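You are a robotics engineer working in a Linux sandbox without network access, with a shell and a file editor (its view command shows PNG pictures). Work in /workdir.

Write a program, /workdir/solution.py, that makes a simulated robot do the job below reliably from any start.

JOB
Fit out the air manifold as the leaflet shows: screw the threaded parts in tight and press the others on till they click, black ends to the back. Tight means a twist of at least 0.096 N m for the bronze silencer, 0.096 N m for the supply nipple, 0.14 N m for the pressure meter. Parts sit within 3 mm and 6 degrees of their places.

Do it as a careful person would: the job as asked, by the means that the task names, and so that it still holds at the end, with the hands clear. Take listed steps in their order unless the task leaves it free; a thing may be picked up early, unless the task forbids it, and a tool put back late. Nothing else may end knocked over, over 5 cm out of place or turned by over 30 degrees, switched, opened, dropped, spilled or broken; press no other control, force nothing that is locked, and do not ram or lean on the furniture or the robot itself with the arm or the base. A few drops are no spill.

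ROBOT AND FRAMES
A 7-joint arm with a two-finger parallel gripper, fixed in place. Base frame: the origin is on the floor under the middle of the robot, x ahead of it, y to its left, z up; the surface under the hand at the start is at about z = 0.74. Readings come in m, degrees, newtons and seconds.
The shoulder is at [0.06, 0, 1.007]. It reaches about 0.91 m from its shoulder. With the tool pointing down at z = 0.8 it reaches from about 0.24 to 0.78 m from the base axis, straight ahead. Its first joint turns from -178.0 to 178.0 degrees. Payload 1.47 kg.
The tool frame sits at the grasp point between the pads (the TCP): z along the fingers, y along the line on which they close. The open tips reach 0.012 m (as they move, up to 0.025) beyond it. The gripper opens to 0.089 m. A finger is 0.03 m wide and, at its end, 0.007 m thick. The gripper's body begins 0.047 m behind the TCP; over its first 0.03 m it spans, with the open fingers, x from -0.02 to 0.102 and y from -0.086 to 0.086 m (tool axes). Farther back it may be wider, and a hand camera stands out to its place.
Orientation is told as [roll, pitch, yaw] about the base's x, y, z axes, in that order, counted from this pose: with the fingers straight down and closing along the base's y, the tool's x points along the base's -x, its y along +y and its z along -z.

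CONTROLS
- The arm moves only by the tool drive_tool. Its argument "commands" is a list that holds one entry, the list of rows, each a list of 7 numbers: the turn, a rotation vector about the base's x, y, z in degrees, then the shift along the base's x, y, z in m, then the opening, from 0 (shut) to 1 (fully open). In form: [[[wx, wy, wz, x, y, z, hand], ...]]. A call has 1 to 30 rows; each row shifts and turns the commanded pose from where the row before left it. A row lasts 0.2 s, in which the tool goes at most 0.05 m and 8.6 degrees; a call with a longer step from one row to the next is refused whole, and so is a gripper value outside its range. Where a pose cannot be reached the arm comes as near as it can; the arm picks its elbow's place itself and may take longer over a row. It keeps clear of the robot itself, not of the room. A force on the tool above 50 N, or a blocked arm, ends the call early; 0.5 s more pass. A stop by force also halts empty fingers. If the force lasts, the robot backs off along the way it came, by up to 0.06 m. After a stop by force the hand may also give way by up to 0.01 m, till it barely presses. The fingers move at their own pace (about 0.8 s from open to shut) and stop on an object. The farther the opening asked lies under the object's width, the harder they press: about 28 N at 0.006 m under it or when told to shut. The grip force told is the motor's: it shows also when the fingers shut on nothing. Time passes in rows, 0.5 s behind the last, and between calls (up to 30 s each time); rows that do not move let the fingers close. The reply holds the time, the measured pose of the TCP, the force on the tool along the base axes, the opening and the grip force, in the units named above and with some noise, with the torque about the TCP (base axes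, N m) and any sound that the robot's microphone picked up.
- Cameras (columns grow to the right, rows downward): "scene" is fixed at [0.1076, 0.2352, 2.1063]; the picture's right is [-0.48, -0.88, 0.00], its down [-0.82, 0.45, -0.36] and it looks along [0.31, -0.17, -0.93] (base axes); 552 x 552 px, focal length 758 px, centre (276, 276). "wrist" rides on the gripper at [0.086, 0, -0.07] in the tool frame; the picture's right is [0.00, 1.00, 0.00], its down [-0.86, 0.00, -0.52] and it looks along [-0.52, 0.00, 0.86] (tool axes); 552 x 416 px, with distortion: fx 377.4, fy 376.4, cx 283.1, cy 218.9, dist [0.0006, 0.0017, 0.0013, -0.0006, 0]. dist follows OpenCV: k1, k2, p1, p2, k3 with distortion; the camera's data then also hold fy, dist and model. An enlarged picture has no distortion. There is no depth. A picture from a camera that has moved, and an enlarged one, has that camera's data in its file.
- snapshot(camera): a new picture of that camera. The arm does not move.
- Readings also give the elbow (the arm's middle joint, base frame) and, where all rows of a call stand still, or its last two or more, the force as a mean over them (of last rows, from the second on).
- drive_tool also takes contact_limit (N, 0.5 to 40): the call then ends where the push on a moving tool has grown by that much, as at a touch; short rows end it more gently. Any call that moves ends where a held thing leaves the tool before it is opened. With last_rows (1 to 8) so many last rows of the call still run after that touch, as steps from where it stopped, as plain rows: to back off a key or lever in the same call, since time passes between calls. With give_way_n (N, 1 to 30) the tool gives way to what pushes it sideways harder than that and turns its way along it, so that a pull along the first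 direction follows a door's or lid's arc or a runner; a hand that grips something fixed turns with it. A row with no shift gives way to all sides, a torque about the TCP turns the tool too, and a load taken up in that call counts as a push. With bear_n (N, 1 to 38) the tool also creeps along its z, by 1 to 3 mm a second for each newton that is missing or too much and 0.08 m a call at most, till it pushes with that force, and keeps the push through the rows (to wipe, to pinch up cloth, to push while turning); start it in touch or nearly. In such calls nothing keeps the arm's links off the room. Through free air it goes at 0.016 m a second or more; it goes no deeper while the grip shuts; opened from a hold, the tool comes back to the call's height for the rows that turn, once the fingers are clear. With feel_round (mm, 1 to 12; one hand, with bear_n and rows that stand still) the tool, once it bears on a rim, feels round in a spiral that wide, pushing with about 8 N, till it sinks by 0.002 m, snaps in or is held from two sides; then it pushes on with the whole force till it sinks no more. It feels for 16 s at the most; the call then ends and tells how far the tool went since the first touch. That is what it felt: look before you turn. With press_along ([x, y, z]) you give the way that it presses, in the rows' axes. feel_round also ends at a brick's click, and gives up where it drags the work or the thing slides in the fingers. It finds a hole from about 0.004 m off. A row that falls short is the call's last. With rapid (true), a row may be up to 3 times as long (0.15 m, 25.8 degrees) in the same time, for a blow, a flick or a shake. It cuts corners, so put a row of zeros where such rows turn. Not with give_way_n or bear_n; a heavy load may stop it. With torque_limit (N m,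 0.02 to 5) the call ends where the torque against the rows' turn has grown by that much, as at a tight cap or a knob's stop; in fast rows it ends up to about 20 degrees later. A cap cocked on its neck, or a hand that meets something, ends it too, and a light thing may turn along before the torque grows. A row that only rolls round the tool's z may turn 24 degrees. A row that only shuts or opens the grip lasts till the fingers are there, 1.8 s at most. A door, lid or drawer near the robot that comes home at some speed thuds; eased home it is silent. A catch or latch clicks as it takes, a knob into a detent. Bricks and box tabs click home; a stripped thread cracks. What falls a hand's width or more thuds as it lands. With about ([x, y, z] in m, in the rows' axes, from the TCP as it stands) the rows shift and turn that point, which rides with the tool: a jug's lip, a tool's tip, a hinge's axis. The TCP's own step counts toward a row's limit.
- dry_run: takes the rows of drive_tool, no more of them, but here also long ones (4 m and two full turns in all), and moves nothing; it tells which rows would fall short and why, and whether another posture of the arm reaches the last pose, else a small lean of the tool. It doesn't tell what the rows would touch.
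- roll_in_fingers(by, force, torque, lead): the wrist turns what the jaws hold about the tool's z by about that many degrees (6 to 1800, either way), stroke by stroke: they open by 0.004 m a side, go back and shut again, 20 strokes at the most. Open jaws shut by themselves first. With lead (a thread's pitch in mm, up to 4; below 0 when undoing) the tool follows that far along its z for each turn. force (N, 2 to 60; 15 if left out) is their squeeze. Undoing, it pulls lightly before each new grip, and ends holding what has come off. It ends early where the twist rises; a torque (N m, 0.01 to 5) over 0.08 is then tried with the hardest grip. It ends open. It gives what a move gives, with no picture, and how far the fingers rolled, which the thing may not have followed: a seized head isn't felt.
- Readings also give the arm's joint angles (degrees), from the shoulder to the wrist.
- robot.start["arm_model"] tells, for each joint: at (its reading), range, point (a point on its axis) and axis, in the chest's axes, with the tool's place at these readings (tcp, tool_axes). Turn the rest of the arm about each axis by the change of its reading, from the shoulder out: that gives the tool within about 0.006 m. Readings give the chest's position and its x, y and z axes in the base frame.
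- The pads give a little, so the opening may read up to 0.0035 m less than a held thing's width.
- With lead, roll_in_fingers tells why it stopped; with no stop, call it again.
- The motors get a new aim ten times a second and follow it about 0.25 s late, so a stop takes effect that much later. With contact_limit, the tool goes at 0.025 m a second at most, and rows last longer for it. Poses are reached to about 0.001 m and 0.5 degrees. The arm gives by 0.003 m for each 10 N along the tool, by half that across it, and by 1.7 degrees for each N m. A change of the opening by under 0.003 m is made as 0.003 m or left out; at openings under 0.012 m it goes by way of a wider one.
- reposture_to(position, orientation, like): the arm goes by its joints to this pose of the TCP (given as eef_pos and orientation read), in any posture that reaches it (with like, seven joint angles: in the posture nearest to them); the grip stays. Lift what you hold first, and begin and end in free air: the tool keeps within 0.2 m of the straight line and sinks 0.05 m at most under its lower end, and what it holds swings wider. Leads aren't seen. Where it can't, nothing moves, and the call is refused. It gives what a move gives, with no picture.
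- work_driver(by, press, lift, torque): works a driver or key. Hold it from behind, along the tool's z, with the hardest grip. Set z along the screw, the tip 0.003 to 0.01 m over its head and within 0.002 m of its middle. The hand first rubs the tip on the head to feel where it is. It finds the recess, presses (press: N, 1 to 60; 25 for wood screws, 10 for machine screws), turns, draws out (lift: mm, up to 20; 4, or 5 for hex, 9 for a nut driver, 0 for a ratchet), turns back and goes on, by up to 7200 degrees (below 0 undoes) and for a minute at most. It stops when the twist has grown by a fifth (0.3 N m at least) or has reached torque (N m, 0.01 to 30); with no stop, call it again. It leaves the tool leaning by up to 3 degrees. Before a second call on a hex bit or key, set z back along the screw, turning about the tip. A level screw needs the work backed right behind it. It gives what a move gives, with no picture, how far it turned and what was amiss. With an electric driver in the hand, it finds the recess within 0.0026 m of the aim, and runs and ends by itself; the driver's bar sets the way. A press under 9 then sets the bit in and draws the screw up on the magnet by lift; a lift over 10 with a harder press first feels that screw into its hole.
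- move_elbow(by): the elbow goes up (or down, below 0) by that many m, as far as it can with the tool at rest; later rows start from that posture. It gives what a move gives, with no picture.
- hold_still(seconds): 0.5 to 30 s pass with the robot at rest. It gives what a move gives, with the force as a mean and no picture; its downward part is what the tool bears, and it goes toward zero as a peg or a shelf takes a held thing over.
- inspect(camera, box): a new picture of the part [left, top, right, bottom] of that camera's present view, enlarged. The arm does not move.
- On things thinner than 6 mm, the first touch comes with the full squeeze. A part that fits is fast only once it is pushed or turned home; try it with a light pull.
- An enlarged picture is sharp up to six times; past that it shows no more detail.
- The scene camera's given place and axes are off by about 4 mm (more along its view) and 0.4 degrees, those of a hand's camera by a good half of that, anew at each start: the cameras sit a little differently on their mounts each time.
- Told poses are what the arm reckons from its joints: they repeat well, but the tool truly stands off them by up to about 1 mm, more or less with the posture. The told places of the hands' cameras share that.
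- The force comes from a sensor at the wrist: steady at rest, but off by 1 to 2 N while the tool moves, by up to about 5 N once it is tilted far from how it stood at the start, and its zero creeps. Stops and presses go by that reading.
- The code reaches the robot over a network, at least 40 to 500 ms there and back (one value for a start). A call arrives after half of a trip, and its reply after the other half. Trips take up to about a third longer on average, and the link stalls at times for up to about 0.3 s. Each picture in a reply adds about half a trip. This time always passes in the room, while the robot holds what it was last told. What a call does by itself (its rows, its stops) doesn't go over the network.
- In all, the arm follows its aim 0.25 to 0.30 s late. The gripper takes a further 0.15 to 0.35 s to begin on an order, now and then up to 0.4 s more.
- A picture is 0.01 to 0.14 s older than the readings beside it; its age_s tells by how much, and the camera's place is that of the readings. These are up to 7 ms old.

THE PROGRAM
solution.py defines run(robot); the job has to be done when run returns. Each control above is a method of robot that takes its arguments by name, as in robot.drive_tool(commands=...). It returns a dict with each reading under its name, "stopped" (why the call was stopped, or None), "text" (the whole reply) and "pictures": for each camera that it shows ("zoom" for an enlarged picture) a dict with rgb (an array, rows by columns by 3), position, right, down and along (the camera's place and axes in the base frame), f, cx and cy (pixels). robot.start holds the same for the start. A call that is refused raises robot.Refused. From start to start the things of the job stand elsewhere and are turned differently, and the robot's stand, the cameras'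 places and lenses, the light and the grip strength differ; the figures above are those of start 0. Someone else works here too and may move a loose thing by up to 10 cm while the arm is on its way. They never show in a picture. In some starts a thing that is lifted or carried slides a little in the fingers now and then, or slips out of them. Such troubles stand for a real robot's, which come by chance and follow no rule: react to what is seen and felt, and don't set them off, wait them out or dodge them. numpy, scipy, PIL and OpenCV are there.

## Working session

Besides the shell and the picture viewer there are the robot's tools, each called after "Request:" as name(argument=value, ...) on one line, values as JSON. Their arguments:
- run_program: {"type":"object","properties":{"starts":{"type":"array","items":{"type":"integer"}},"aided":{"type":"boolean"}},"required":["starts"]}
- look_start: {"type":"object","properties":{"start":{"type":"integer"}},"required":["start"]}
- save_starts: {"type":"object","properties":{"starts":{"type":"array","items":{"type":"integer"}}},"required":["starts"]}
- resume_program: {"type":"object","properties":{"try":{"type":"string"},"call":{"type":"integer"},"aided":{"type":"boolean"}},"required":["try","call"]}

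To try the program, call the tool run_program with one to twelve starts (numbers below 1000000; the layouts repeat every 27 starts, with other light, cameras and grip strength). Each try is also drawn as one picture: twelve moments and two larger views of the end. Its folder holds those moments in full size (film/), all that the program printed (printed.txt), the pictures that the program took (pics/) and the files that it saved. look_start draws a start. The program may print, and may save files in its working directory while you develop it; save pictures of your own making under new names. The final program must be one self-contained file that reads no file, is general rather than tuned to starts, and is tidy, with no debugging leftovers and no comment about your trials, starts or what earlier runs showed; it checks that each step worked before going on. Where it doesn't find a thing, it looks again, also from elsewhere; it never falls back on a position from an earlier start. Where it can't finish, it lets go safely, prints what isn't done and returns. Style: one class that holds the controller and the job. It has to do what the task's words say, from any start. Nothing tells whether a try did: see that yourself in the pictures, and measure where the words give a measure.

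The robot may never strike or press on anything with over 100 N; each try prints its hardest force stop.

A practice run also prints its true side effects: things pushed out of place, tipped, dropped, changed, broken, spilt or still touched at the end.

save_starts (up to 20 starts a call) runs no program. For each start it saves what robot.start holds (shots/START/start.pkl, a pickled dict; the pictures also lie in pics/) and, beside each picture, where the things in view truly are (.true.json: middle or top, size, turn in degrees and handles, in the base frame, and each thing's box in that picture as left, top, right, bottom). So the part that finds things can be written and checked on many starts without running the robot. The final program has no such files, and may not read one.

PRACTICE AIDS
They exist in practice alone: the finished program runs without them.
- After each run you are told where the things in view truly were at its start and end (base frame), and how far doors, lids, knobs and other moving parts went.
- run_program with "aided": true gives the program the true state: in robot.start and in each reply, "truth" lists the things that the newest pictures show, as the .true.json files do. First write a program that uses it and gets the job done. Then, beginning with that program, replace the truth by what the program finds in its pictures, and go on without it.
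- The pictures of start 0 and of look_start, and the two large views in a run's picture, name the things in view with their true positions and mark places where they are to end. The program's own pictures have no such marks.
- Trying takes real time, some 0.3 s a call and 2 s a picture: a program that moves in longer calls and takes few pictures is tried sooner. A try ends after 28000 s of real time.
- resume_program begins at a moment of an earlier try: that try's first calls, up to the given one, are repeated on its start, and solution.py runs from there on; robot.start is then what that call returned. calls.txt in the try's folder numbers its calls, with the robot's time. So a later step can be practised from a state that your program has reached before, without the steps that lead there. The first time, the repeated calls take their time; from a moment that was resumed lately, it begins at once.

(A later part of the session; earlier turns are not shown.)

View /workdir/tmp/m0.png

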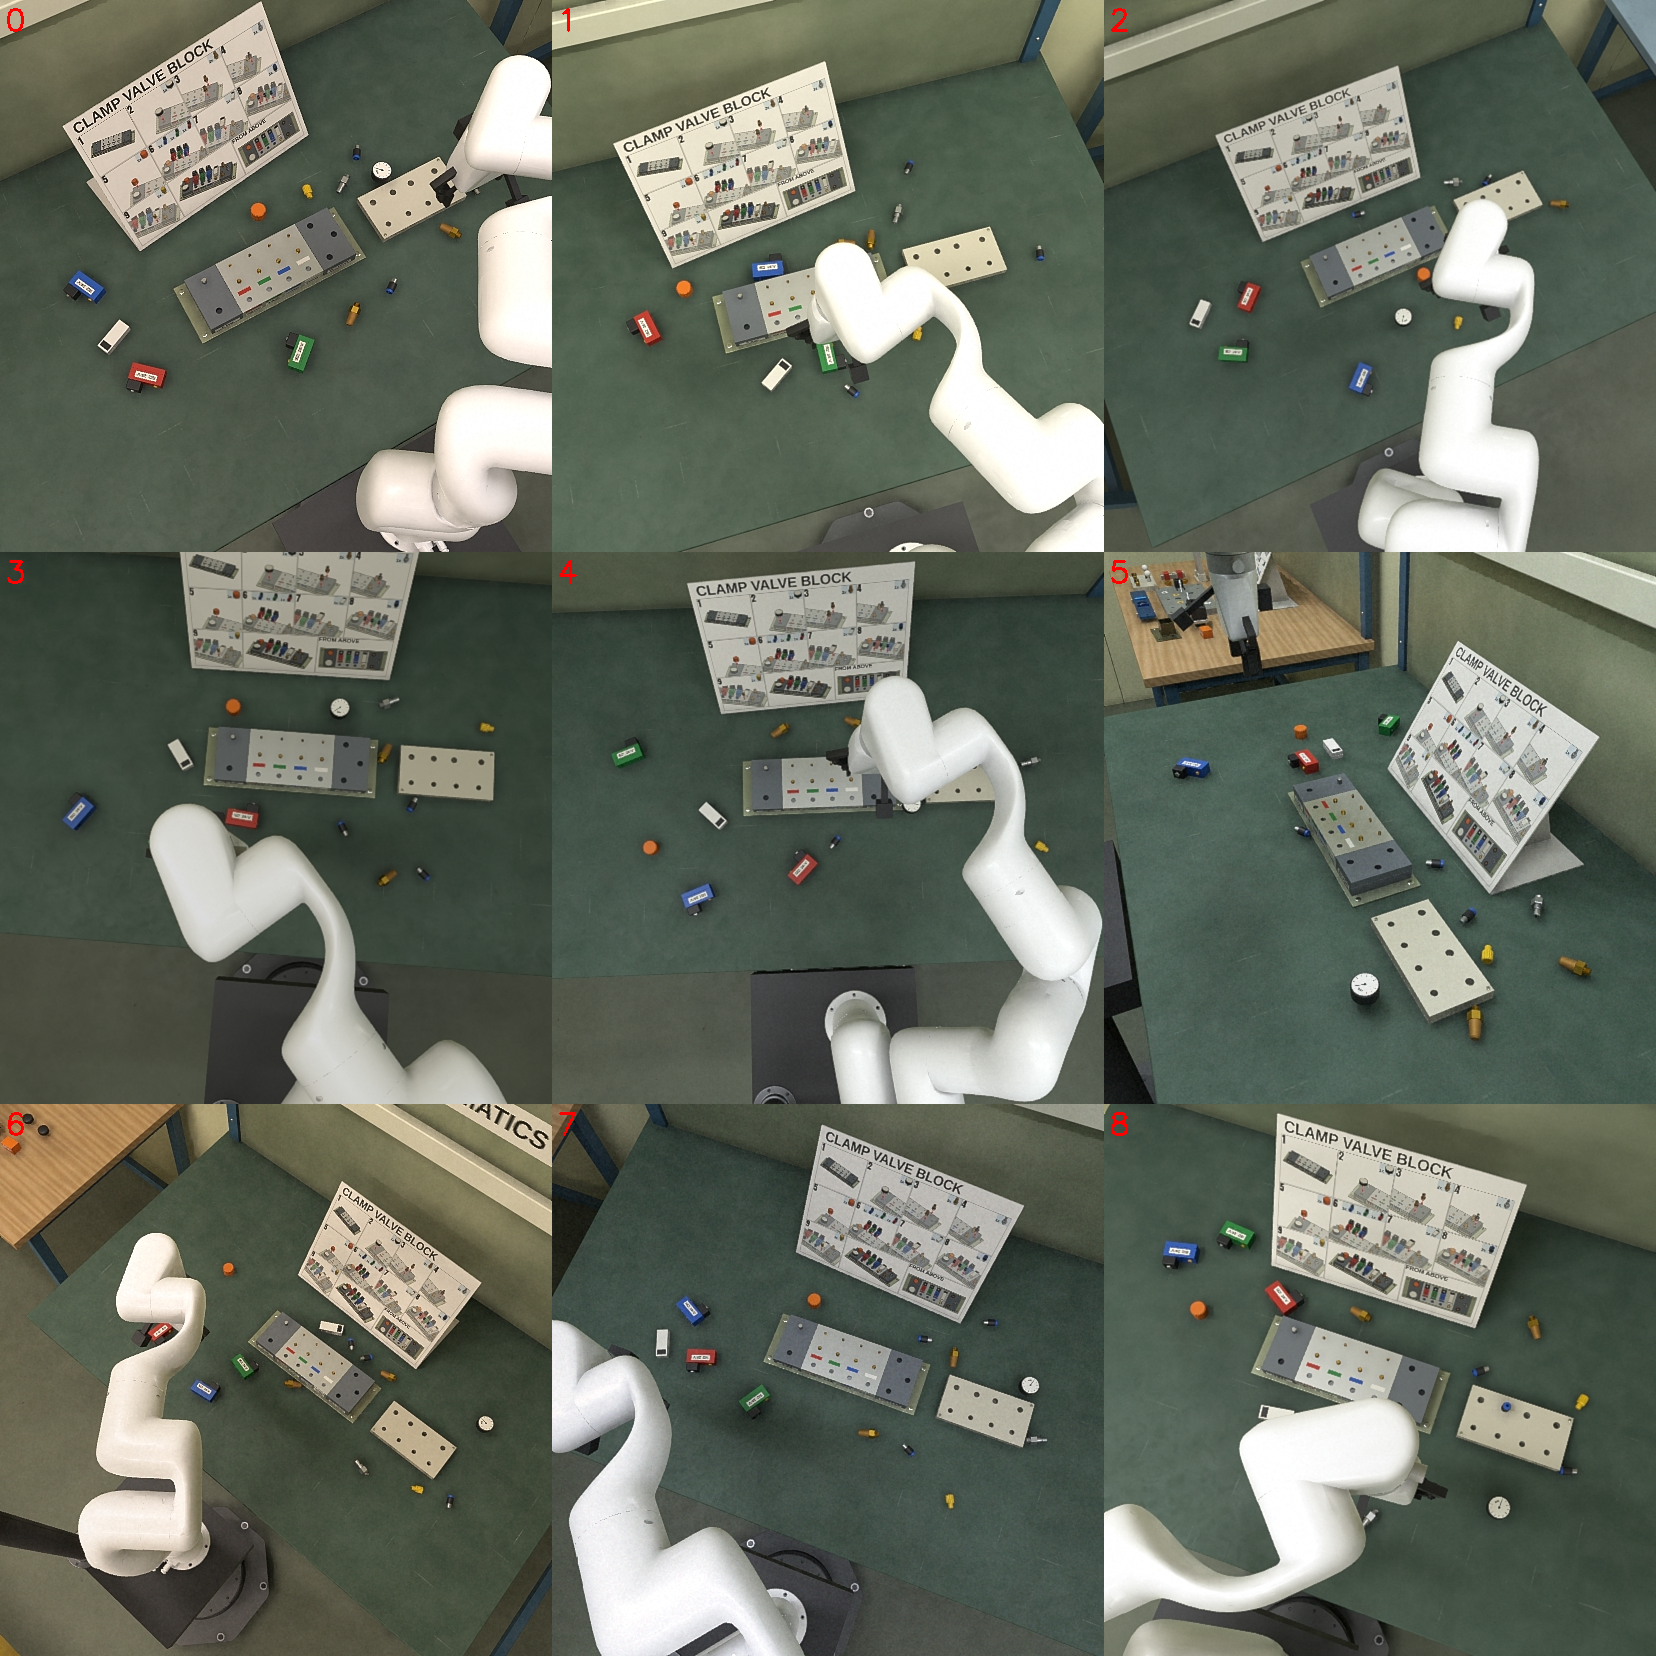

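View /workdir/tmp/m1.png

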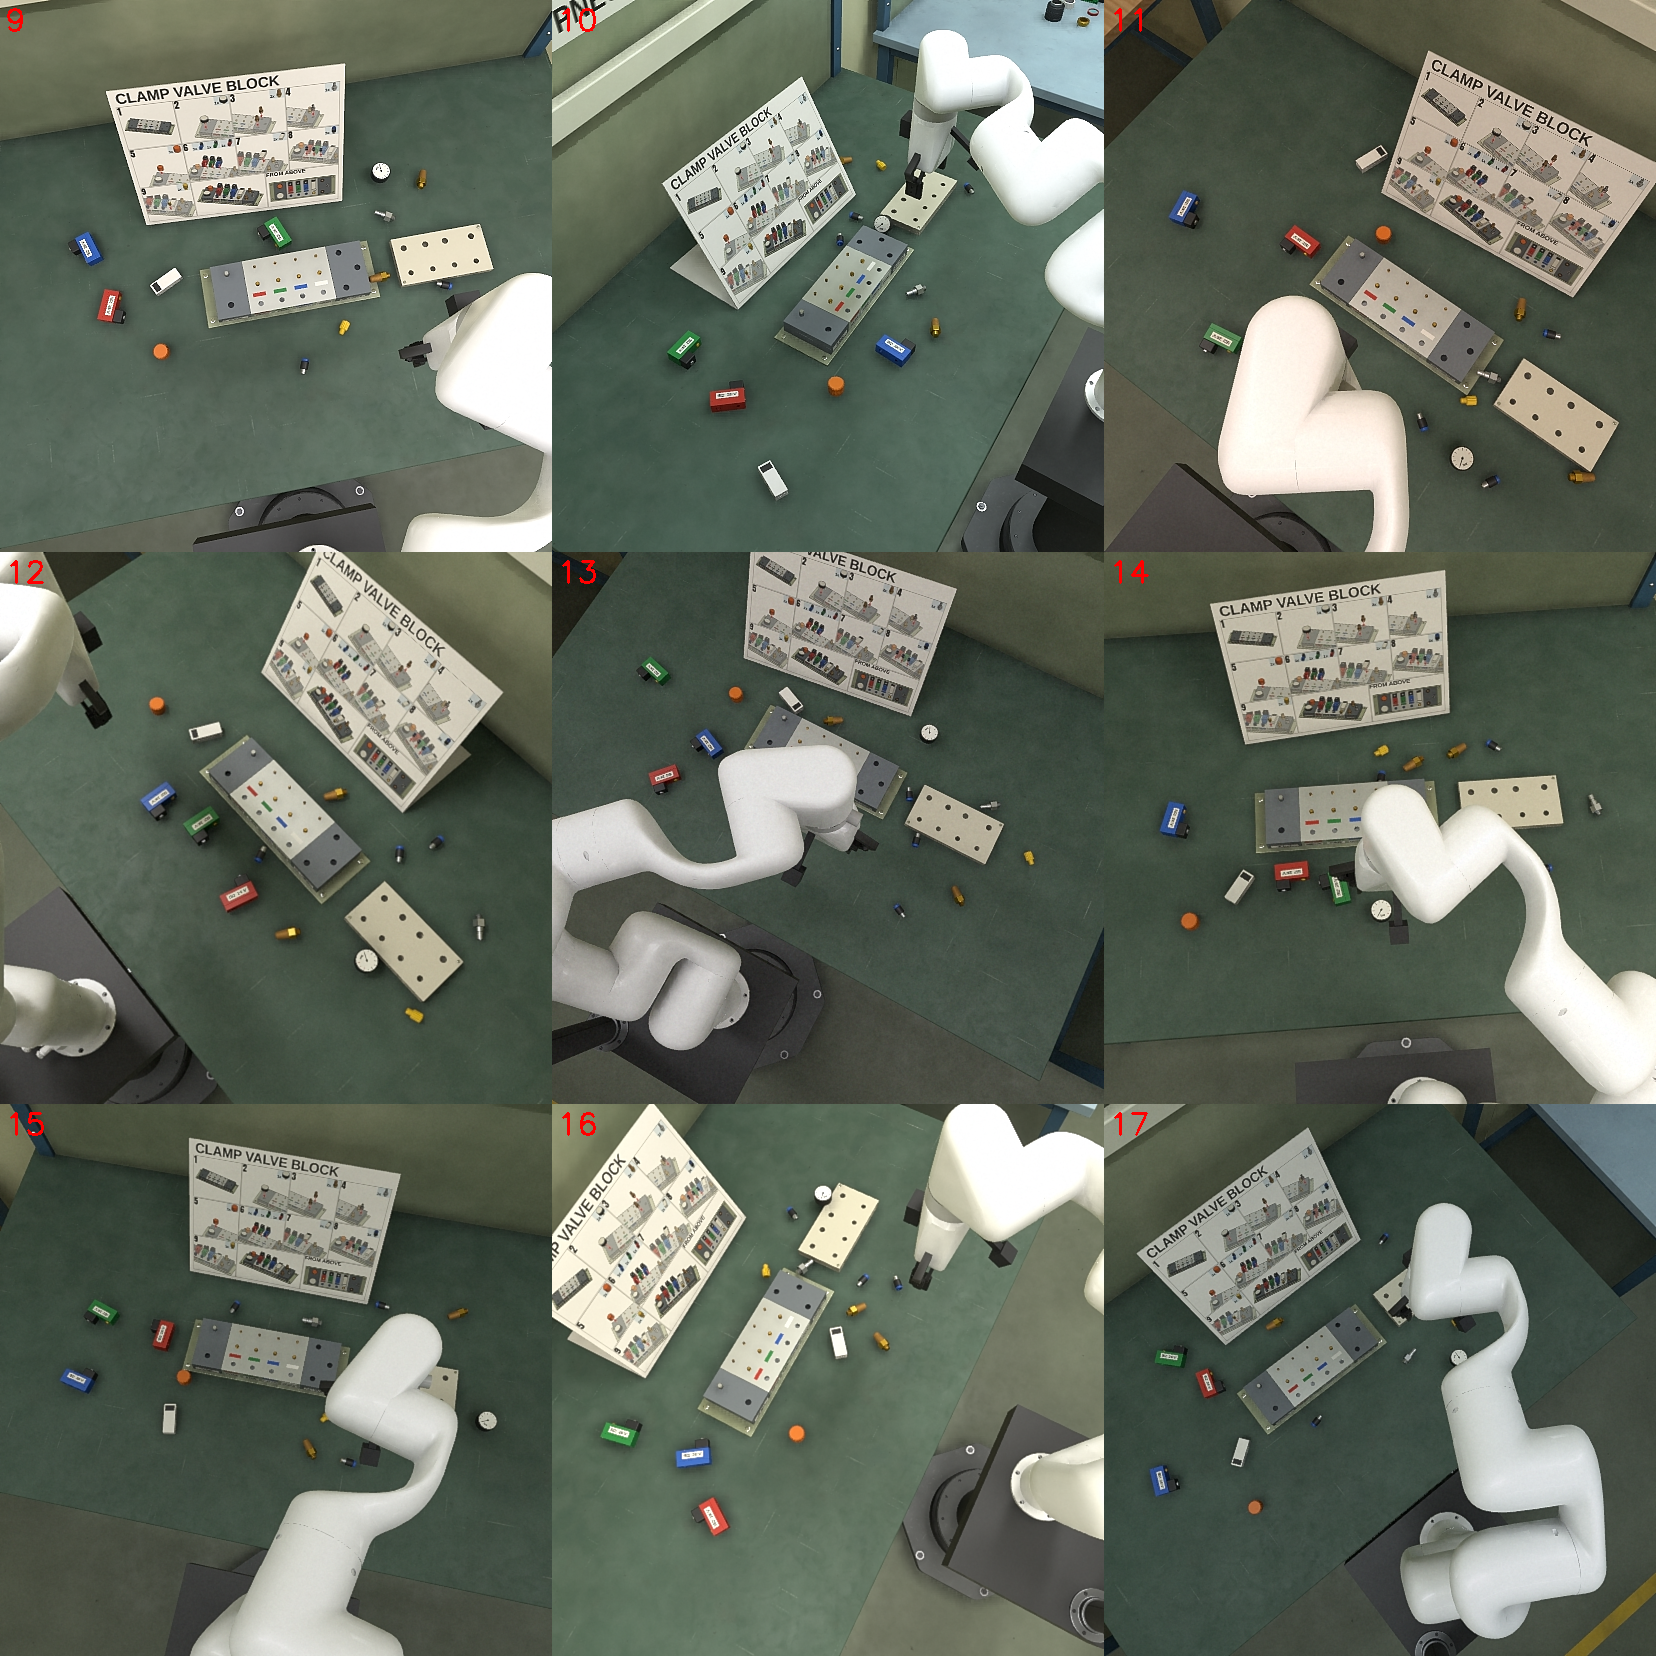

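View /workdir/tmp/m2.png

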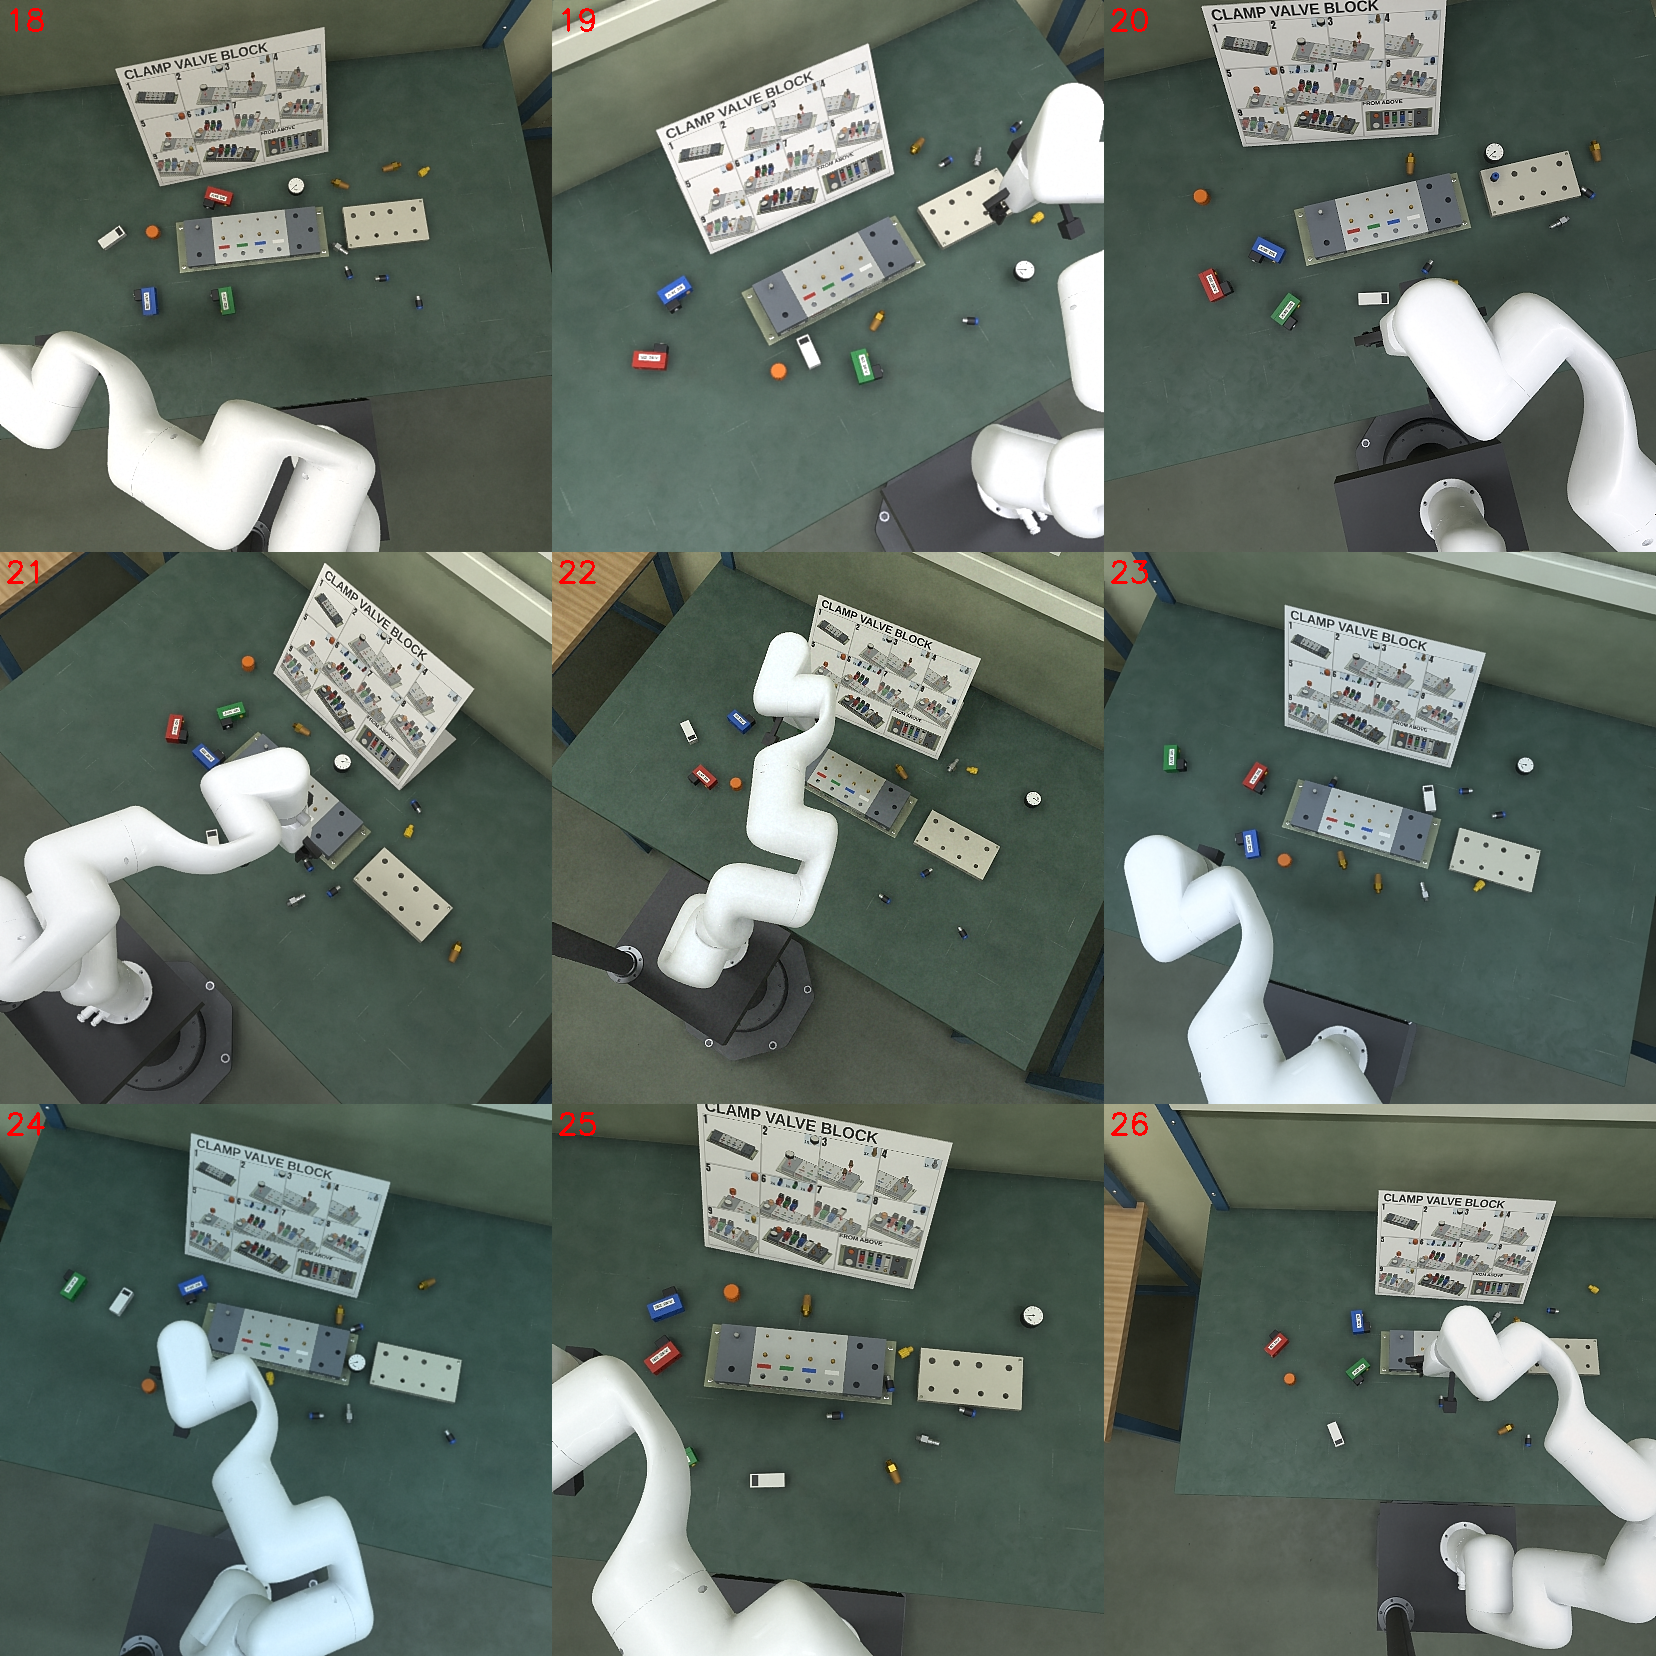

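```bash
cd /workdir; python3 -c "
import json,collections
by=collections.defaultdict(list)
for s in range(27):
    t={}
    a=json.load(open(f'shots/{s}/pics/000_scene.true.json'))['things']
    for x in a: by[x['name']].append((s,x['centre'],x['yaw'],x['tilt']))
    print(s,len(a),end='; ')
print()
import numpy as np
for k,v in by.items():
    c=np.array([x[1] for x in v]); print(k,len(v),c.min(0),c.max(0),'r',np.hypot(c[:,0],c[:,1]).min().round(3),np.hypot(c[:,0],c[:,1]).max().round(3),collections.Counter((x[3],x[1][2]) for x in v))
"; python3 -c "import scipy,cv2,numpy,PIL;print(scipy.__version__,cv2.__version__,numpy.__version__,PIL.__version__)"; python3 -c "import torch"; python3 -c "import matplotlib"; which gcc g++ cc
```

```text
0 13; 1 13; 2 13; 3 13; 4 14; 5 13; 6 13; 7 13; 8 13; 9 13; 10 14; 11 13; 12 13; 13 13; 14 13; 15 13; 16 13; 17 14; 18 13; 19 13; 20 13; 21 13; 22 13; 23 13; 24 13; 25 13; 26 14; 
red solenoid valve 27 [ 0.383 -0.012  0.752] [0.718 0.52  0.752] r 0.4 0.78 Counter({(90, 0.752): 27})
green solenoid valve 27 [ 0.348 -0.039  0.752] [0.832 0.572 0.752] r 0.398 0.897 Counter({(90, 0.752): 27})
blue solenoid valve 27 [0.322 0.001 0.752] [0.759 0.538 0.752] r 0.355 0.852 Counter({(90, 0.752): 27})
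blanking plate 27 [ 0.335 -0.078  0.749] [0.836 0.472 0.749] r 0.366 0.883 Counter({(0, 0.749): 27})
hose fitting 81 [ 0.333 -0.485  0.748] [0.85  0.245 0.763] r 0.371 0.886 Counter({(90, 0.748): 76, (0, 0.763): 2, (96, 0.749): 1, (77, 0.749): 1, (90, 0.753): 1})
port stopper 27 [ 0.386 -0.45   0.748] [0.772 0.045 0.748] r 0.459 0.857 Counter({(90, 0.748): 27})
bronze silencer 53 [ 0.361 -0.61   0.749] [0.835 0.155 0.752] r 0.378 0.886 Counter({(97, 0.749): 52, (77, 0.752): 1})
supply nipple 27 [ 0.372 -0.414  0.749] [0.772 0.065 0.75 ] r 0.379 0.816 Counter({(90, 0.75): 25, (89, 0.75): 1, (94, 0.749): 1})
pressure meter 27 [ 0.364 -0.484  0.755] [0.812 0.044 0.76 ] r 0.419 0.906 Counter({(0, 0.759): 25, (53, 0.755): 1, (90, 0.76): 1})
regulator cap 27 [ 0.388 -0.226  0.752] [0.796 0.468 0.752] r 0.463 0.873 Counter({(0, 0.752): 27})
valve block leaflet 5 [ 0.824 -0.08   0.873] [0.86  0.069 0.873] r 0.825 0.86 Counter({(0, 0.873): 5})
1.16.1 4.12.0 2.3.5 12.3.0Traceback (most recent call last):
  File "<string>", line 1, in <module>
    import torch
ModuleNotFoundError: No module named 'torch'
Traceback (most recent call last):
  File "<string>", line 1, in <module>
    import matplotlib
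ModuleNotFoundError: No module named 'matplotlib'
which: no gcc in (/usr/local/sbin:/usr/local/bin:/usr/sbin:/usr/bin:/sbin:/bin)
which: no g++ in (/usr/local/sbin:/usr/local/bin:/usr/sbin:/usr/bin:/sbin:/bin)
which: no cc in (/usr/local/sbin:/usr/local/bin:/usr/sbin:/usr/bin:/sbin:/bin)
```

```bash
cd /workdir; cat > solution.py <<'EOF'
import numpy as np, pickle, os, sys
from scipy.spatial.transform import Rotation as Rot
R0=np.diag([-1.,1,-1])
def rot(r): return Rot.from_euler('xyz',r['orientation'],degrees=True).as_matrix()@R0
def E(*a): return Rot.from_euler('xyz',a,degrees=True).as_matrix()@R0
class C:
    def __init__(s,robot):
        s.r=robot; s.last=robot.start; s.log=[]
    def go(s,p,R,g=1.0):
        p0=np.array(s.last['eef_pos']);R1=rot(s.last)
        w=Rot.from_matrix(R@R1.T).as_rotvec(degrees=True);d=np.array(p)-p0
        n=int(max(1,np.ceil(np.linalg.norm(w)/8),np.ceil(np.linalg.norm(d)/0.04)))
        s.last=s.r.drive_tool(commands=[[list(map(float,[*(w/n),*(d/n),g]))]*n])
        print(s.last['text'],list(s.last['pictures']))
    def snap(s,tag):
        r=s.r.snapshot(camera='wrist'); s.log.append((tag,r)); print(tag, r['text'], r.keys())
    def zoom(s,tag,box,cam='wrist'):
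        r=s.r.inspect(camera=cam,box=box); s.log.append((tag,r)); print(tag, r['text'], {k:(v if k!='rgb' else v.shape) for k,v in r['pictures']['zoom'].items()})
def run(robot):
    print(os.getcwd(),os.listdir('.'),sys.version, os.cpu_count(), [x for x in dir(robot) if not x.startswith('_')])
    c=C(robot)
    c.go([0.55,0.07,1.05],E(0,-25,0))
    c.snap('leaf')
    for x in range(3):
        for y in range(3):
            c.zoom(f'leaf{x}{y}',[60+x*140,20+y*100,60+x*140+170,20+y*100+128])
    c.go([0.62,0.0,0.95],E(0,31,0))
    c.snap('man')
    c.go([0.58,0.09,0.88],E(0,0,0))
    c.snap('man2')
    c.go([0.58,-0.09,0.88],E(0,0,0))
    c.snap('man3')
    c.go([0.58,-0.31,0.88],E(0,0,0))
    c.snap('holder')
    pickle.dump(c.log,open('log.pkl','wb'))
EOF
```

```text
(no output)
```

Request:
run_program(starts=[0], aided=true)

```text
start 0: the program ran to its end; ended at 13 s after 19 calls; force stops 0; side effects: none; picture: runs/004_start0/film.png
truly, at the start (base frame, m): red solenoid valve middle [0.488, 0.298, 0.752], turned 135.0 degrees; green solenoid valve middle [0.403, 0.034, 0.752], turned 38.0 degrees; blue solenoid valve middle [0.701, 0.326, 0.752], turned 114.0 degrees; blanking plate middle [0.592, 0.314, 0.749], turned 25.0 degrees; hose fitting middle [0.525, -0.446, 0.748], turned 179.0 degrees; hose fitting middle [0.428, -0.192, 0.748], turned -56.0 degrees; hose fitting middle [0.709, -0.283, 0.748], turned -35.0 degrees; port stopper middle [0.678, -0.151, 0.748], turned 169.0 degrees; bronze silencer middle [0.415, -0.097, 0.749], turned 128.0 degrees; bronze silencer middle [0.469, -0.352, 0.749], turned 26.0 degrees; supply nipple middle [0.659, -0.22, 0.75], turned 157.0 degrees; pressure meter middle [0.637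, -0.294, 0.759], turned 175.0 degrees; regulator cap middle [0.686, -0.042, 0.752], turned 72.0 degrees
truly, at the end (base frame, m): red solenoid valve middle [0.488, 0.298, 0.752], turned 135.0 degrees; green solenoid valve middle [0.403, 0.034, 0.752], turned 38.0 degrees; blue solenoid valve middle [0.701, 0.326, 0.752], turned 114.0 degrees; blanking plate middle [0.592, 0.314, 0.749], turned 25.0 degrees; hose fitting middle [0.525, -0.446, 0.748], turned 179.0 degrees; hose fitting middle [0.428, -0.192, 0.748], turned -56.0 degrees; hose fitting middle [0.709, -0.283, 0.748], turned -35.0 degrees; port stopper middle [0.678, -0.151, 0.748], turned 169.0 degrees; bronze silencer middle [0.469, -0.352, 0.749], turned 26.0 degrees; supply nipple middle [0.659, -0.22, 0.75], turned 157.0 degrees; pressure meter middle [0.637, -0.294, 0.759], turned 175.0 degrees; regulator cap middle [0.686, -0.042, 0.752], turned 72.0 degrees; valve block leaflet middle [0.855, 0.005, 0.873], turned -81.0 degrees
n': array([0.5563, 0.002 , 0.831 ]), 'along': array([ 0.831 , -0.0035, -0.5563]), 'f': 1223.6, 'cx': -184.6, 'cy': 322.4, 'age_s': 0.03, 'rgb': (417, 552, 3)}
leaf22 3.25 times; it has an f, cx and cy of its own {'position': array([0.4432, 0.0714, 1.078 ]), 'right': array([ 0.0017,  1.    , -0.0036]), 'down': array([0.5563, 0.002 , 0.831 ]), 'along': array([ 0.831 , -0.0035, -0.5563]), 'f': 1224.8, 'cx': -184.7, 'cy': -2.7, 'age_s': 0.037, 'rgb': (417, 552, 3)}
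t: 6.7
eef_pos: [0.618, 0.0008, 0.9502]
orientation: [0.1, 30.7, -0.1]
contact_force: [0.0, -0.3, 0.0]
ft_torque: [0.04, 0.01, -0.02]
grip_width: 0.0888
gripper_force: 0.2
joint angles: [-174.7, -62.5, 156.0, 24.5, 18.7, 125.5, 174.8]
elbow: [0.3431, 0.0049, 1.1001]
joints allow a turn about the tool's z of: [0.0, 0.0]
chest position: [-0.0, -0.0001, 1.0069]
chest axes: [[1.0, -0.0001, 0.0], [0.0001, 1.0, 0.0], [0.0, 0.0, 1.0]] []
man taken dict_keys(['stopped', 'text', 'taken', 'truth', 'pictures'])
t: 8.6
eef_pos: [0.5815, 0.0905, 0.8803]
orientation: [0.3, 0.4, 0.1]
contact_force: [-0.3, -0.2, 0.0]
ft_torque: [0.04, -0.04, 0.0]
grip_width: 0.0888
gripper_force: 0.0
joint angles: [-115.9, -32.1, 117.1, 108.6, 33.3, 60.4, 167.0]
elbow: [0.1791, 0.1381, 1.2431]
joints allow a turn about the tool's z of: [20.0, -360.0]
chest position: [-0.0001, -0.0001, 1.0069]
chest axes: [[1.0, 0.0001, 0.0], [-0.0001, 1.0, 0.0], [0.0, 0.0, 1.0]] []
man2 taken dict_keys(['stopped', 'text', 'taken', 'truth', 'pictures'])
t: 10.4
eef_pos: [0.5804, -0.0901, 0.8797]
orientation: [0.1, 0.0, 0.3]
contact_force: [-0.1, -0.5, -0.1]
ft_torque: [0.08, -0.03, 0.0]
grip_width: 0.0888
gripper_force: 0.0
joint angles: [-134.4, -32.3, 116.0, 109.3, 33.8, 60.0, 146.8]
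elbow: [0.217, 0.093, 1.242]
joints allow a turn about the tool's z of: [40.0, -340.0]
chest position: [-0.0, -0.0001, 1.0069]
chest axes: [[1.0, -0.0001, 0.0], [0.0001, 1.0, 0.0], [0.0, 0.0, 1.0]] []
man3 taken dict_keys(['stopped', 'text', 'taken', 'truth', 'pictures'])
t: 13.2
eef_pos: [0.58, -0.3093, 0.8799]
orientation: [-0.2, 0.0, -0.2]
contact_force: [-0.5, -0.1, 0.1]
ft_torque: [0.01, -0.06, 0.0]
grip_width: 0.0888
gripper_force: 0.1
joint angles: [-170.0, -44.6, 123.8, 87.9, 38.7, 68.4, 127.1]
elbow: [0.2911, -0.004, 1.195]
joints allow a turn about the tool's z of: [60.0, -300.0]
chest position: [-0.0, -0.0001, 1.0069]
chest axes: [[1.0, 0.0, 0.0], [0.0, 1.0, 0.0], [0.0, 0.0, 1.0]] []
holder taken dict_keys(['stopped', 'text', 'taken', 'truth', 'pictures'])
```

```bash
cd /workdir; ls -R runs/004_start0; head -c 2500 runs/004_start0/printed.txt; cat runs/004_start0/calls.txt
```

```text
runs/004_start0:
calls.txt
film
film.png
log.pkl
pics
printed.txt
solution.py

runs/004_start0/film:
00_0s.png
01_0s.png
02_7s.png
03_7s.png
04_7s.png
05_7s.png
06_13s.png
07_13s.png
08_13s.png
09_13s.png
10_13s.png
11_13s.png

runs/004_start0/pics:
000_scene.json
000_scene.png
000_wrist.json
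000_wrist.png
002_wrist.json
002_wrist.png
003_zoom.json
003_zoom.png
004_zoom.json
004_zoom.png
005_zoom.json
005_zoom.png
006_zoom.json
006_zoom.png
007_zoom.json
007_zoom.png
008_zoom.json
008_zoom.png
009_zoom.json
009_zoom.png
010_zoom.json
010_zoom.png
011_zoom.json
011_zoom.png
014_wrist.json
014_wrist.png
016_wrist.json
016_wrist.png
018_wrist.json
018_wrist.png
021_wrist.json
021_wrist.png
/workdir/runs/004_start0 ['.link', 'solution.py', 'printed.txt', 'pics'] 3.13.15 (main, Aug  5 2026, 12:25:43) [GCC 15.3.0] 2 ['Refused', 'start']
t: 2.6
eef_pos: [0.5498, 0.0693, 1.0491]
orientation: [-0.3, -24.9, -0.1]
contact_force: [-0.1, -0.3, 0.1]
ft_torque: [0.03, -0.03, 0.03]
grip_width: 0.0888
gripper_force: 0.0
joint angles: [-41.0, -21.3, 45.5, 126.9, 17.7, 44.3, 175.8]
elbow: [0.0301, 0.076, 1.293]
joints allow a turn about the tool's z of: [30.0, -360.0]
chest position: [0.0001, -0.0002, 1.0069]
chest axes: [[1.0, 0.0, -0.0001], [0.0, 1.0, 0.0001], [0.0001, -0.0001, 1.0]] []
leaf taken dict_keys(['stopped', 'text', 'taken', 'truth', 'pictures'])
leaf00 3.24 times; it has an f, cx and cy of its own {'position': array([0.4433, 0.0715, 1.0779]), 'right': array([ 0.0022,  1.    , -0.0042]), 'down': array([0.5568, 0.0023, 0.8307]), 'along': array([ 0.8307, -0.0042, -0.5568]), 'f': 1224.1, 'cx': 723.4, 'cy': 647.9, 'age_s': 0.026, 'rgb': (417, 552, 3)}
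leaf01 3.25 times; it has an f, cx and cy of its own {'position': array([0.4432, 0.0715, 1.0779]), 'right': array([ 0.0018,  1.    , -0.0039]), 'down': array([0.5565, 0.0022, 0.8309]), 'along': array([ 0.8309, -0.0037, -0.5564]), 'f': 1225.7, 'cx': 724.0, 'cy': 322.4, 'age_s': 0.043, 'rgb': (417, 552, 3)}
leaf02 3.25 times; it has an f, cx and cy of its own {'position': array([0.4432, 0.0715, 1.0779]), 'right': array([ 0.0017,  1.    , -0.0037]), 'down': array([0.5563, 0.0021, 0.831 ]), 'along': array([ 0.831 , -0.0036, -0.5563]), 'f': 1227.3, 'cx': 724.2, 'cy': -3.1, 'age_s': 0.017, 'rgb': (417, 552, 3)}
leaf10 3.24 times; it has an f, cx and cy of its own {'position': array([0.4432, 0.0714, 1.0779]), 'right': array([ 0.0017,  1.    , -0.0037]), 'down': array([0.5563, 0.0021, 0.831 ]), 'along': array([ 0.831 , -0.0035, -0.5563]), 'f': 1223.3, 'cx': 269.4, 'cy': 647.7, 'age_s': 0.024, 'rgb': (417, 552, 3)}
leaf11 3.25 times; it has an f, cx and cy of its own {'position': array([0.4432, 0.0714, 1.078 ]), 'right': array([ 0.0017,  1.    , -0.0036]), 'down': array([0.5563, 0.002 , 0.831 ]), 'along': array([ 0.831 , -0.0035, -0.5563]), 'f': 1224.8, 'cx': 269.6, 'cy': 322.3, 'age_s': 0.041, 'rgb': (417, 552, 3)}
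leaf12 3.25 times; it has an f, cx and cy of its own {'position': array([0.4432, 0.0714, 1.078 ]), 'right': array([ 0.0017,  1.    , -0.0036]), 'down': array([0.5563, 0.002 , 0.831 ]), 'along': array([ 0.831 , -0.0035, -0.5563]), 'f': 1225.5, 'cx': 269.6, 'cy': -3.1, 'age_s': 0.049, 'rgb': (417, 551 2.6 s drive_tool
2 2.7 s snapshot
3 2.8 s inspect
4 3.0 s inspect
5 3.1 s inspect
6 3.3 s inspect
7 3.4 s inspect
8 3.6 s inspect
9 3.7 s inspect
10 3.8 s inspect
11 4.0 s inspect
12 6.7 s drive_tool
13 6.8 s snapshot
14 8.6 s drive_tool
15 8.7 s snapshot
16 10.4 s drive_tool
17 10.5 s snapshot
18 13.2 s drive_tool
19 13.3 s snapshot
```

View /workdir/runs/004_start0/pics/002_wrist.png

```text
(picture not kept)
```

```bash
cd /workdir; python3 -c "
import cv2,numpy as np
ims=[cv2.imread(f'runs/004_start0/pics/{k:03d}_wrist.png') for k in (14,16,18,21)]
cv2.imwrite('tmp/a.png',np.vstack([np.hstack(ims[:2]),np.hstack(ims[2:])]))
"
```

```text
(no output)
```

View /workdir/tmp/a.png

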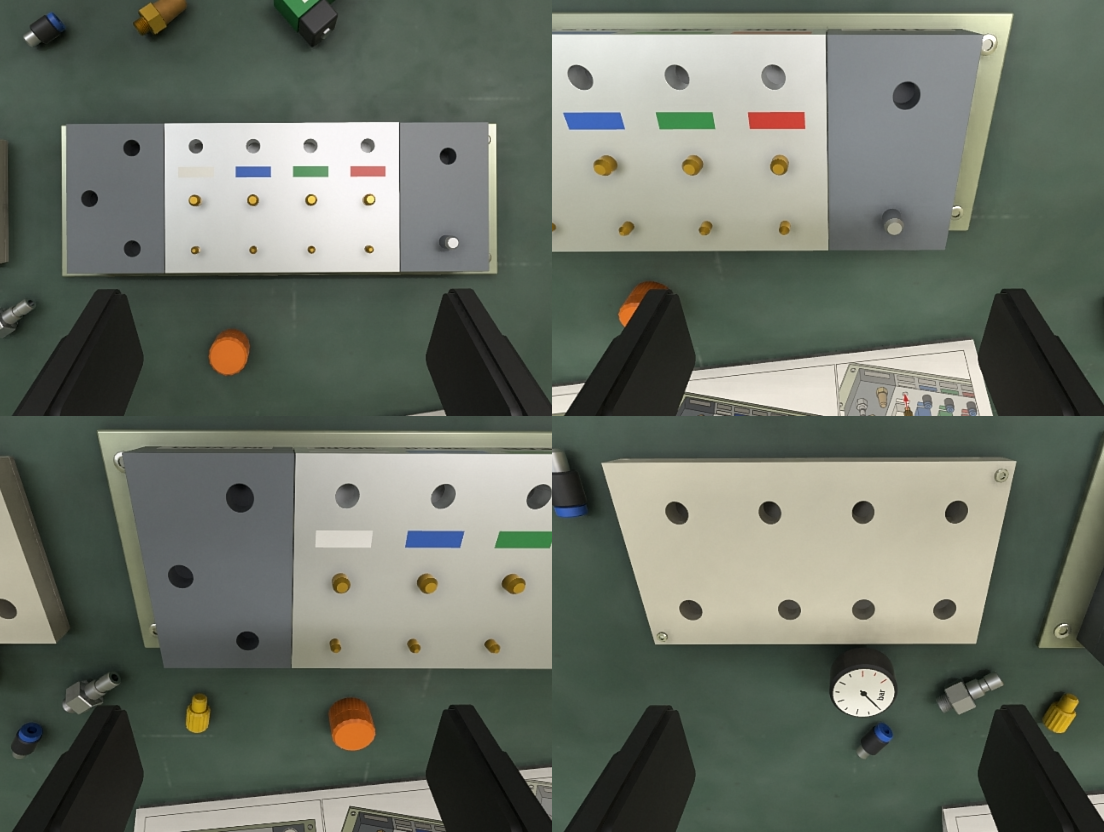

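```bash
cd /workdir; cat > dev/base.py <<'EOF'
import numpy as np, pickle, os, sys
from scipy.spatial.transform import Rotation as Rot
R0=np.diag([-1.,1,-1])
def rot(r): return Rot.from_euler('xyz',r['orientation'],degrees=True).as_matrix()@R0
def E(*a): return Rot.from_euler('xyz',a,degrees=True).as_matrix()@R0
def proj(c,P):
    d=np.array(P)-c['position']; z=d@c['along']
    return np.stack([c['cx']+c['f']*(d@c['right'])/z, c['cy']+c.get('fy',c['f'])*(d@c['down'])/z],-1)
class C:
    def __init__(s,robot):
        s.r=robot; s.last=robot.start; s.log=[]
    def go(s,p,R,g=1.0,v=True):
        p0=np.array(s.last['eef_pos']);R1=rot(s.last)
        w=Rot.from_matrix(R@R1.T).as_rotvec(degrees=True);d=np.array(p)-p0
        n=int(max(1,np.ceil(np.linalg.norm(w)/8),np.ceil(np.linalg.norm(d)/0.04)))
        s.last=s.r.drive_tool(commands=[[list(map(float,[*(w/n),*(d/n),g]))]*n+[[0,0,0,0,0,0,g]]*2])
        if v: print(s.last['eef_pos'],s.last['orientation'],s.last['stopped'],s.last.get('joint angles'))
    def snap(s,tag):
        r=s.r.snapshot(camera='wrist'); s.log.append((tag,r)); return r['pictures']['wrist']
    def zoom(s,tag,box,cam='wrist'):
        r=s.r.inspect(camera=cam,box=[int(b) for b in box]); s.log.append((tag,r)); return r['pictures']['zoom']
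EOF
cat dev/base.py > solution.py; cat >> solution.py <<'EOF'
def run(robot):
    c=C(robot)
    c.go([0.57,0.02,1.09],E(0,-36,9))
    c.snap('leaf')
    for y in range(3):
        for x in range(4):
            c.zoom(f'leaf{x}{y}',[55+x*90,20+y*85,55+x*90+130,20+y*85+98])
    for t in robot.start['truth']:
        p=np.array(t['centre'])
        a=np.degrees(np.arctan2(p[1],p[0]))
        R=E(0,0,a)
        c.go(p-R[:,2]*0.10,R)
        k=c.snap(t['name']); u=proj(k,p)
        c.zoom(t['name'],[u[0]-70,u[1]-60,u[0]+70,u[1]+60])
    pickle.dump(c.log,open('log.pkl','wb'))
EOF
```

```text
(no output)
```

Request:
run_program(starts=[0], aided=true)

```text
start 0: the program ran to its end; ended at 42 s after 53 calls; force stops 0; side effects: none; picture: runs/005_start0/film.png
truly, at the start (base frame, m): red solenoid valve middle [0.488, 0.298, 0.752], turned 135.0 degrees; green solenoid valve middle [0.403, 0.034, 0.752], turned 38.0 degrees; blue solenoid valve middle [0.701, 0.326, 0.752], turned 114.0 degrees; blanking plate middle [0.592, 0.314, 0.749], turned 25.0 degrees; hose fitting middle [0.525, -0.446, 0.748], turned 179.0 degrees; hose fitting middle [0.428, -0.192, 0.748], turned -56.0 degrees; hose fitting middle [0.709, -0.283, 0.748], turned -35.0 degrees; port stopper middle [0.678, -0.151, 0.748], turned 169.0 degrees; bronze silencer middle [0.415, -0.097, 0.749], turned 128.0 degrees; bronze silencer middle [0.469, -0.352, 0.749], turned 26.0 degrees; supply nipple middle [0.659, -0.22, 0.75], turned 157.0 degrees; pressure meter middle [0.637, -0.294, 0.759], turned 175.0 degrees; regulator cap middle [0.686, -0.042, 0.752], turned 72.0 degrees
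truly, at the end (base frame, m): red solenoid valve middle [0.488, 0.298, 0.752], turned 135.0 degrees; green solenoid valve middle [0.403, 0.034, 0.752], turned 38.0 degrees; blue solenoid valve middle [0.701, 0.326, 0.752], turned 114.0 degrees; blanking plate middle [0.592, 0.314, 0.749], turned 25.0 degrees; hose fitting middle [0.525, -0.446, 0.748], turned 179.0 degrees; hose fitting middle [0.428, -0.192, 0.748], turned -56.0 degrees; hose fitting middle [0.709, -0.283, 0.748], turned -35.0 degrees; port stopper middle [0.678, -0.151, 0.748], turned 169.0 degrees; bronze silencer middle [0.415, -0.097, 0.749], turned 128.0 degrees; bronze silencer middle [0.469, -0.352, 0.749], turned 26.0 degrees; supply nipple middle [0.659, -0.22, 0.75], turned 157.0 degrees; pressure meter middle [0.637, -0.294, 0.759], turned 175.0 degrees; regulator cap middle [0.686, -0.042, 0.752], turned 72.0 degrees; valve block leaflet middle [0.855, 0.005, 0.873], turned -81.0 degrees
[0.5698, 0.0203, 1.0906] [0.1, -35.7, 9.1] None [-17.9, -19.0, 17.3, 129.2, 19.3, 34.8, 158.5]
[0.4878, 0.2976, 0.8511] [-0.2, -0.1, 31.4] None [-93.5, -30.3, 122.7, 113.0, 31.4, 53.8, 161.9]
[0.4029, 0.0342, 0.8522] [0.2, -0.1, 4.6] None [-57.7, -28.9, 64.3, 149.9, 35.4, 49.2, 154.1]
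[0.6992, 0.3255, 0.8515] [-0.1, -0.1, 25.2] None [-143.1, -72.6, 136.4, 27.6, 41.2, 86.7, 173.0]
[0.5937, 0.314, 0.8495] [0.1, 0.1, 27.7] None [-113.0, -48.3, 128.0, 84.8, 39.9, 66.7, 160.5]
[0.5289, -0.4144, 0.8474] [-0.4, 0.0, -37.4] None [-175.2, -76.9, 91.7, 79.9, 76.4, 90.5, 142.5]
[0.4282, -0.1921, 0.8481] [0.1, -0.1, -24.1] None [-125.2, -76.5, 80.3, 131.6, 73.7, 88.1, 126.4]
[0.6943, -0.2788, 0.8492] [0.1, 0.1, -22.0] None [-175.7, -80.8, 90.5, 50.4, 82.6, 95.6, 155.5]
[0.6777, -0.151, 0.8473] [-0.2, -0.3, -12.8] None [-149.4, -79.9, 88.7, 76.9, 80.5, 93.2, 146.0]
[0.415, -0.0974, 0.8485] [0.1, 0.1, -12.6] None [-106.9, -83.2, 76.1, 140.2, 74.9, 93.7, 124.2]
[0.4685, -0.3516, 0.8494] [-0.2, 0.1, -37.1] None [-158.7, -77.5, 86.0, 104.0, 76.7, 90.7, 133.9]
[0.66, -0.2201, 0.8502] [0.3, -0.1, -18.6] None [-157.0, -78.0, 90.7, 75.3, 78.5, 92.4, 146.2]
[0.6367, -0.2938, 0.8585] [-0.1, -0.1, -24.6] None [-165.8, -78.3, 89.7, 71.7, 78.9, 93.9, 146.6]
[0.6861, -0.0418, 0.8525] [-0.1, 0.1, -3.6] None [-138.3, -78.3, 89.4, 78.8, 78.5, 92.9, 146.2]
```

```bash
cd /workdir; python3 -c "
import cv2,numpy as np,pickle
L=pickle.load(open('runs/005_start0/log.pkl','rb'))
z=[r['pictures']['zoom'] for t,r in L if t.startswith('leaf') and 'zoom' in r['pictures']]
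w=L[0][1]['pictures']['wrist']
S=4.2
can=np.zeros((int(416*S),int(552*S),3),np.uint8)
for k in z:
    s=S*w['f']/k['f']
    M=np.array([[s,0,S*w['cx']-s*k['cx']],[0,s,S*w['cy']-s*k['cy']]])
    a=cv2.warpAffine(k['rgb'],M,can.shape[1::-1],flags=cv2.INTER_CUBIC); m=cv2.warpAffine(np.ones(k['rgb'].shape[:2],np.uint8),M,can.shape[1::-1],flags=0)
    m=cv2.erode(m,np.ones((7,7)))>0
    can[m]=a[m]
can=can[80:1220,220:1930][::-1,::-1,::-1]
cv2.imwrite('tmp/leaf.png',can)
z=[cv2.resize(r['pictures']['zoom']['rgb'][:,:,::-1],(420,360)) for t,r in L if not t.startswith('leaf') and 'zoom' in r['pictures']]
z+= [z[0]*0]*3
cv2.imwrite('tmp/a.png',np.vstack([np.hstack(z[4*i:4*i+4]) for i in range(4)]))
"
```

```text
(no output)
```

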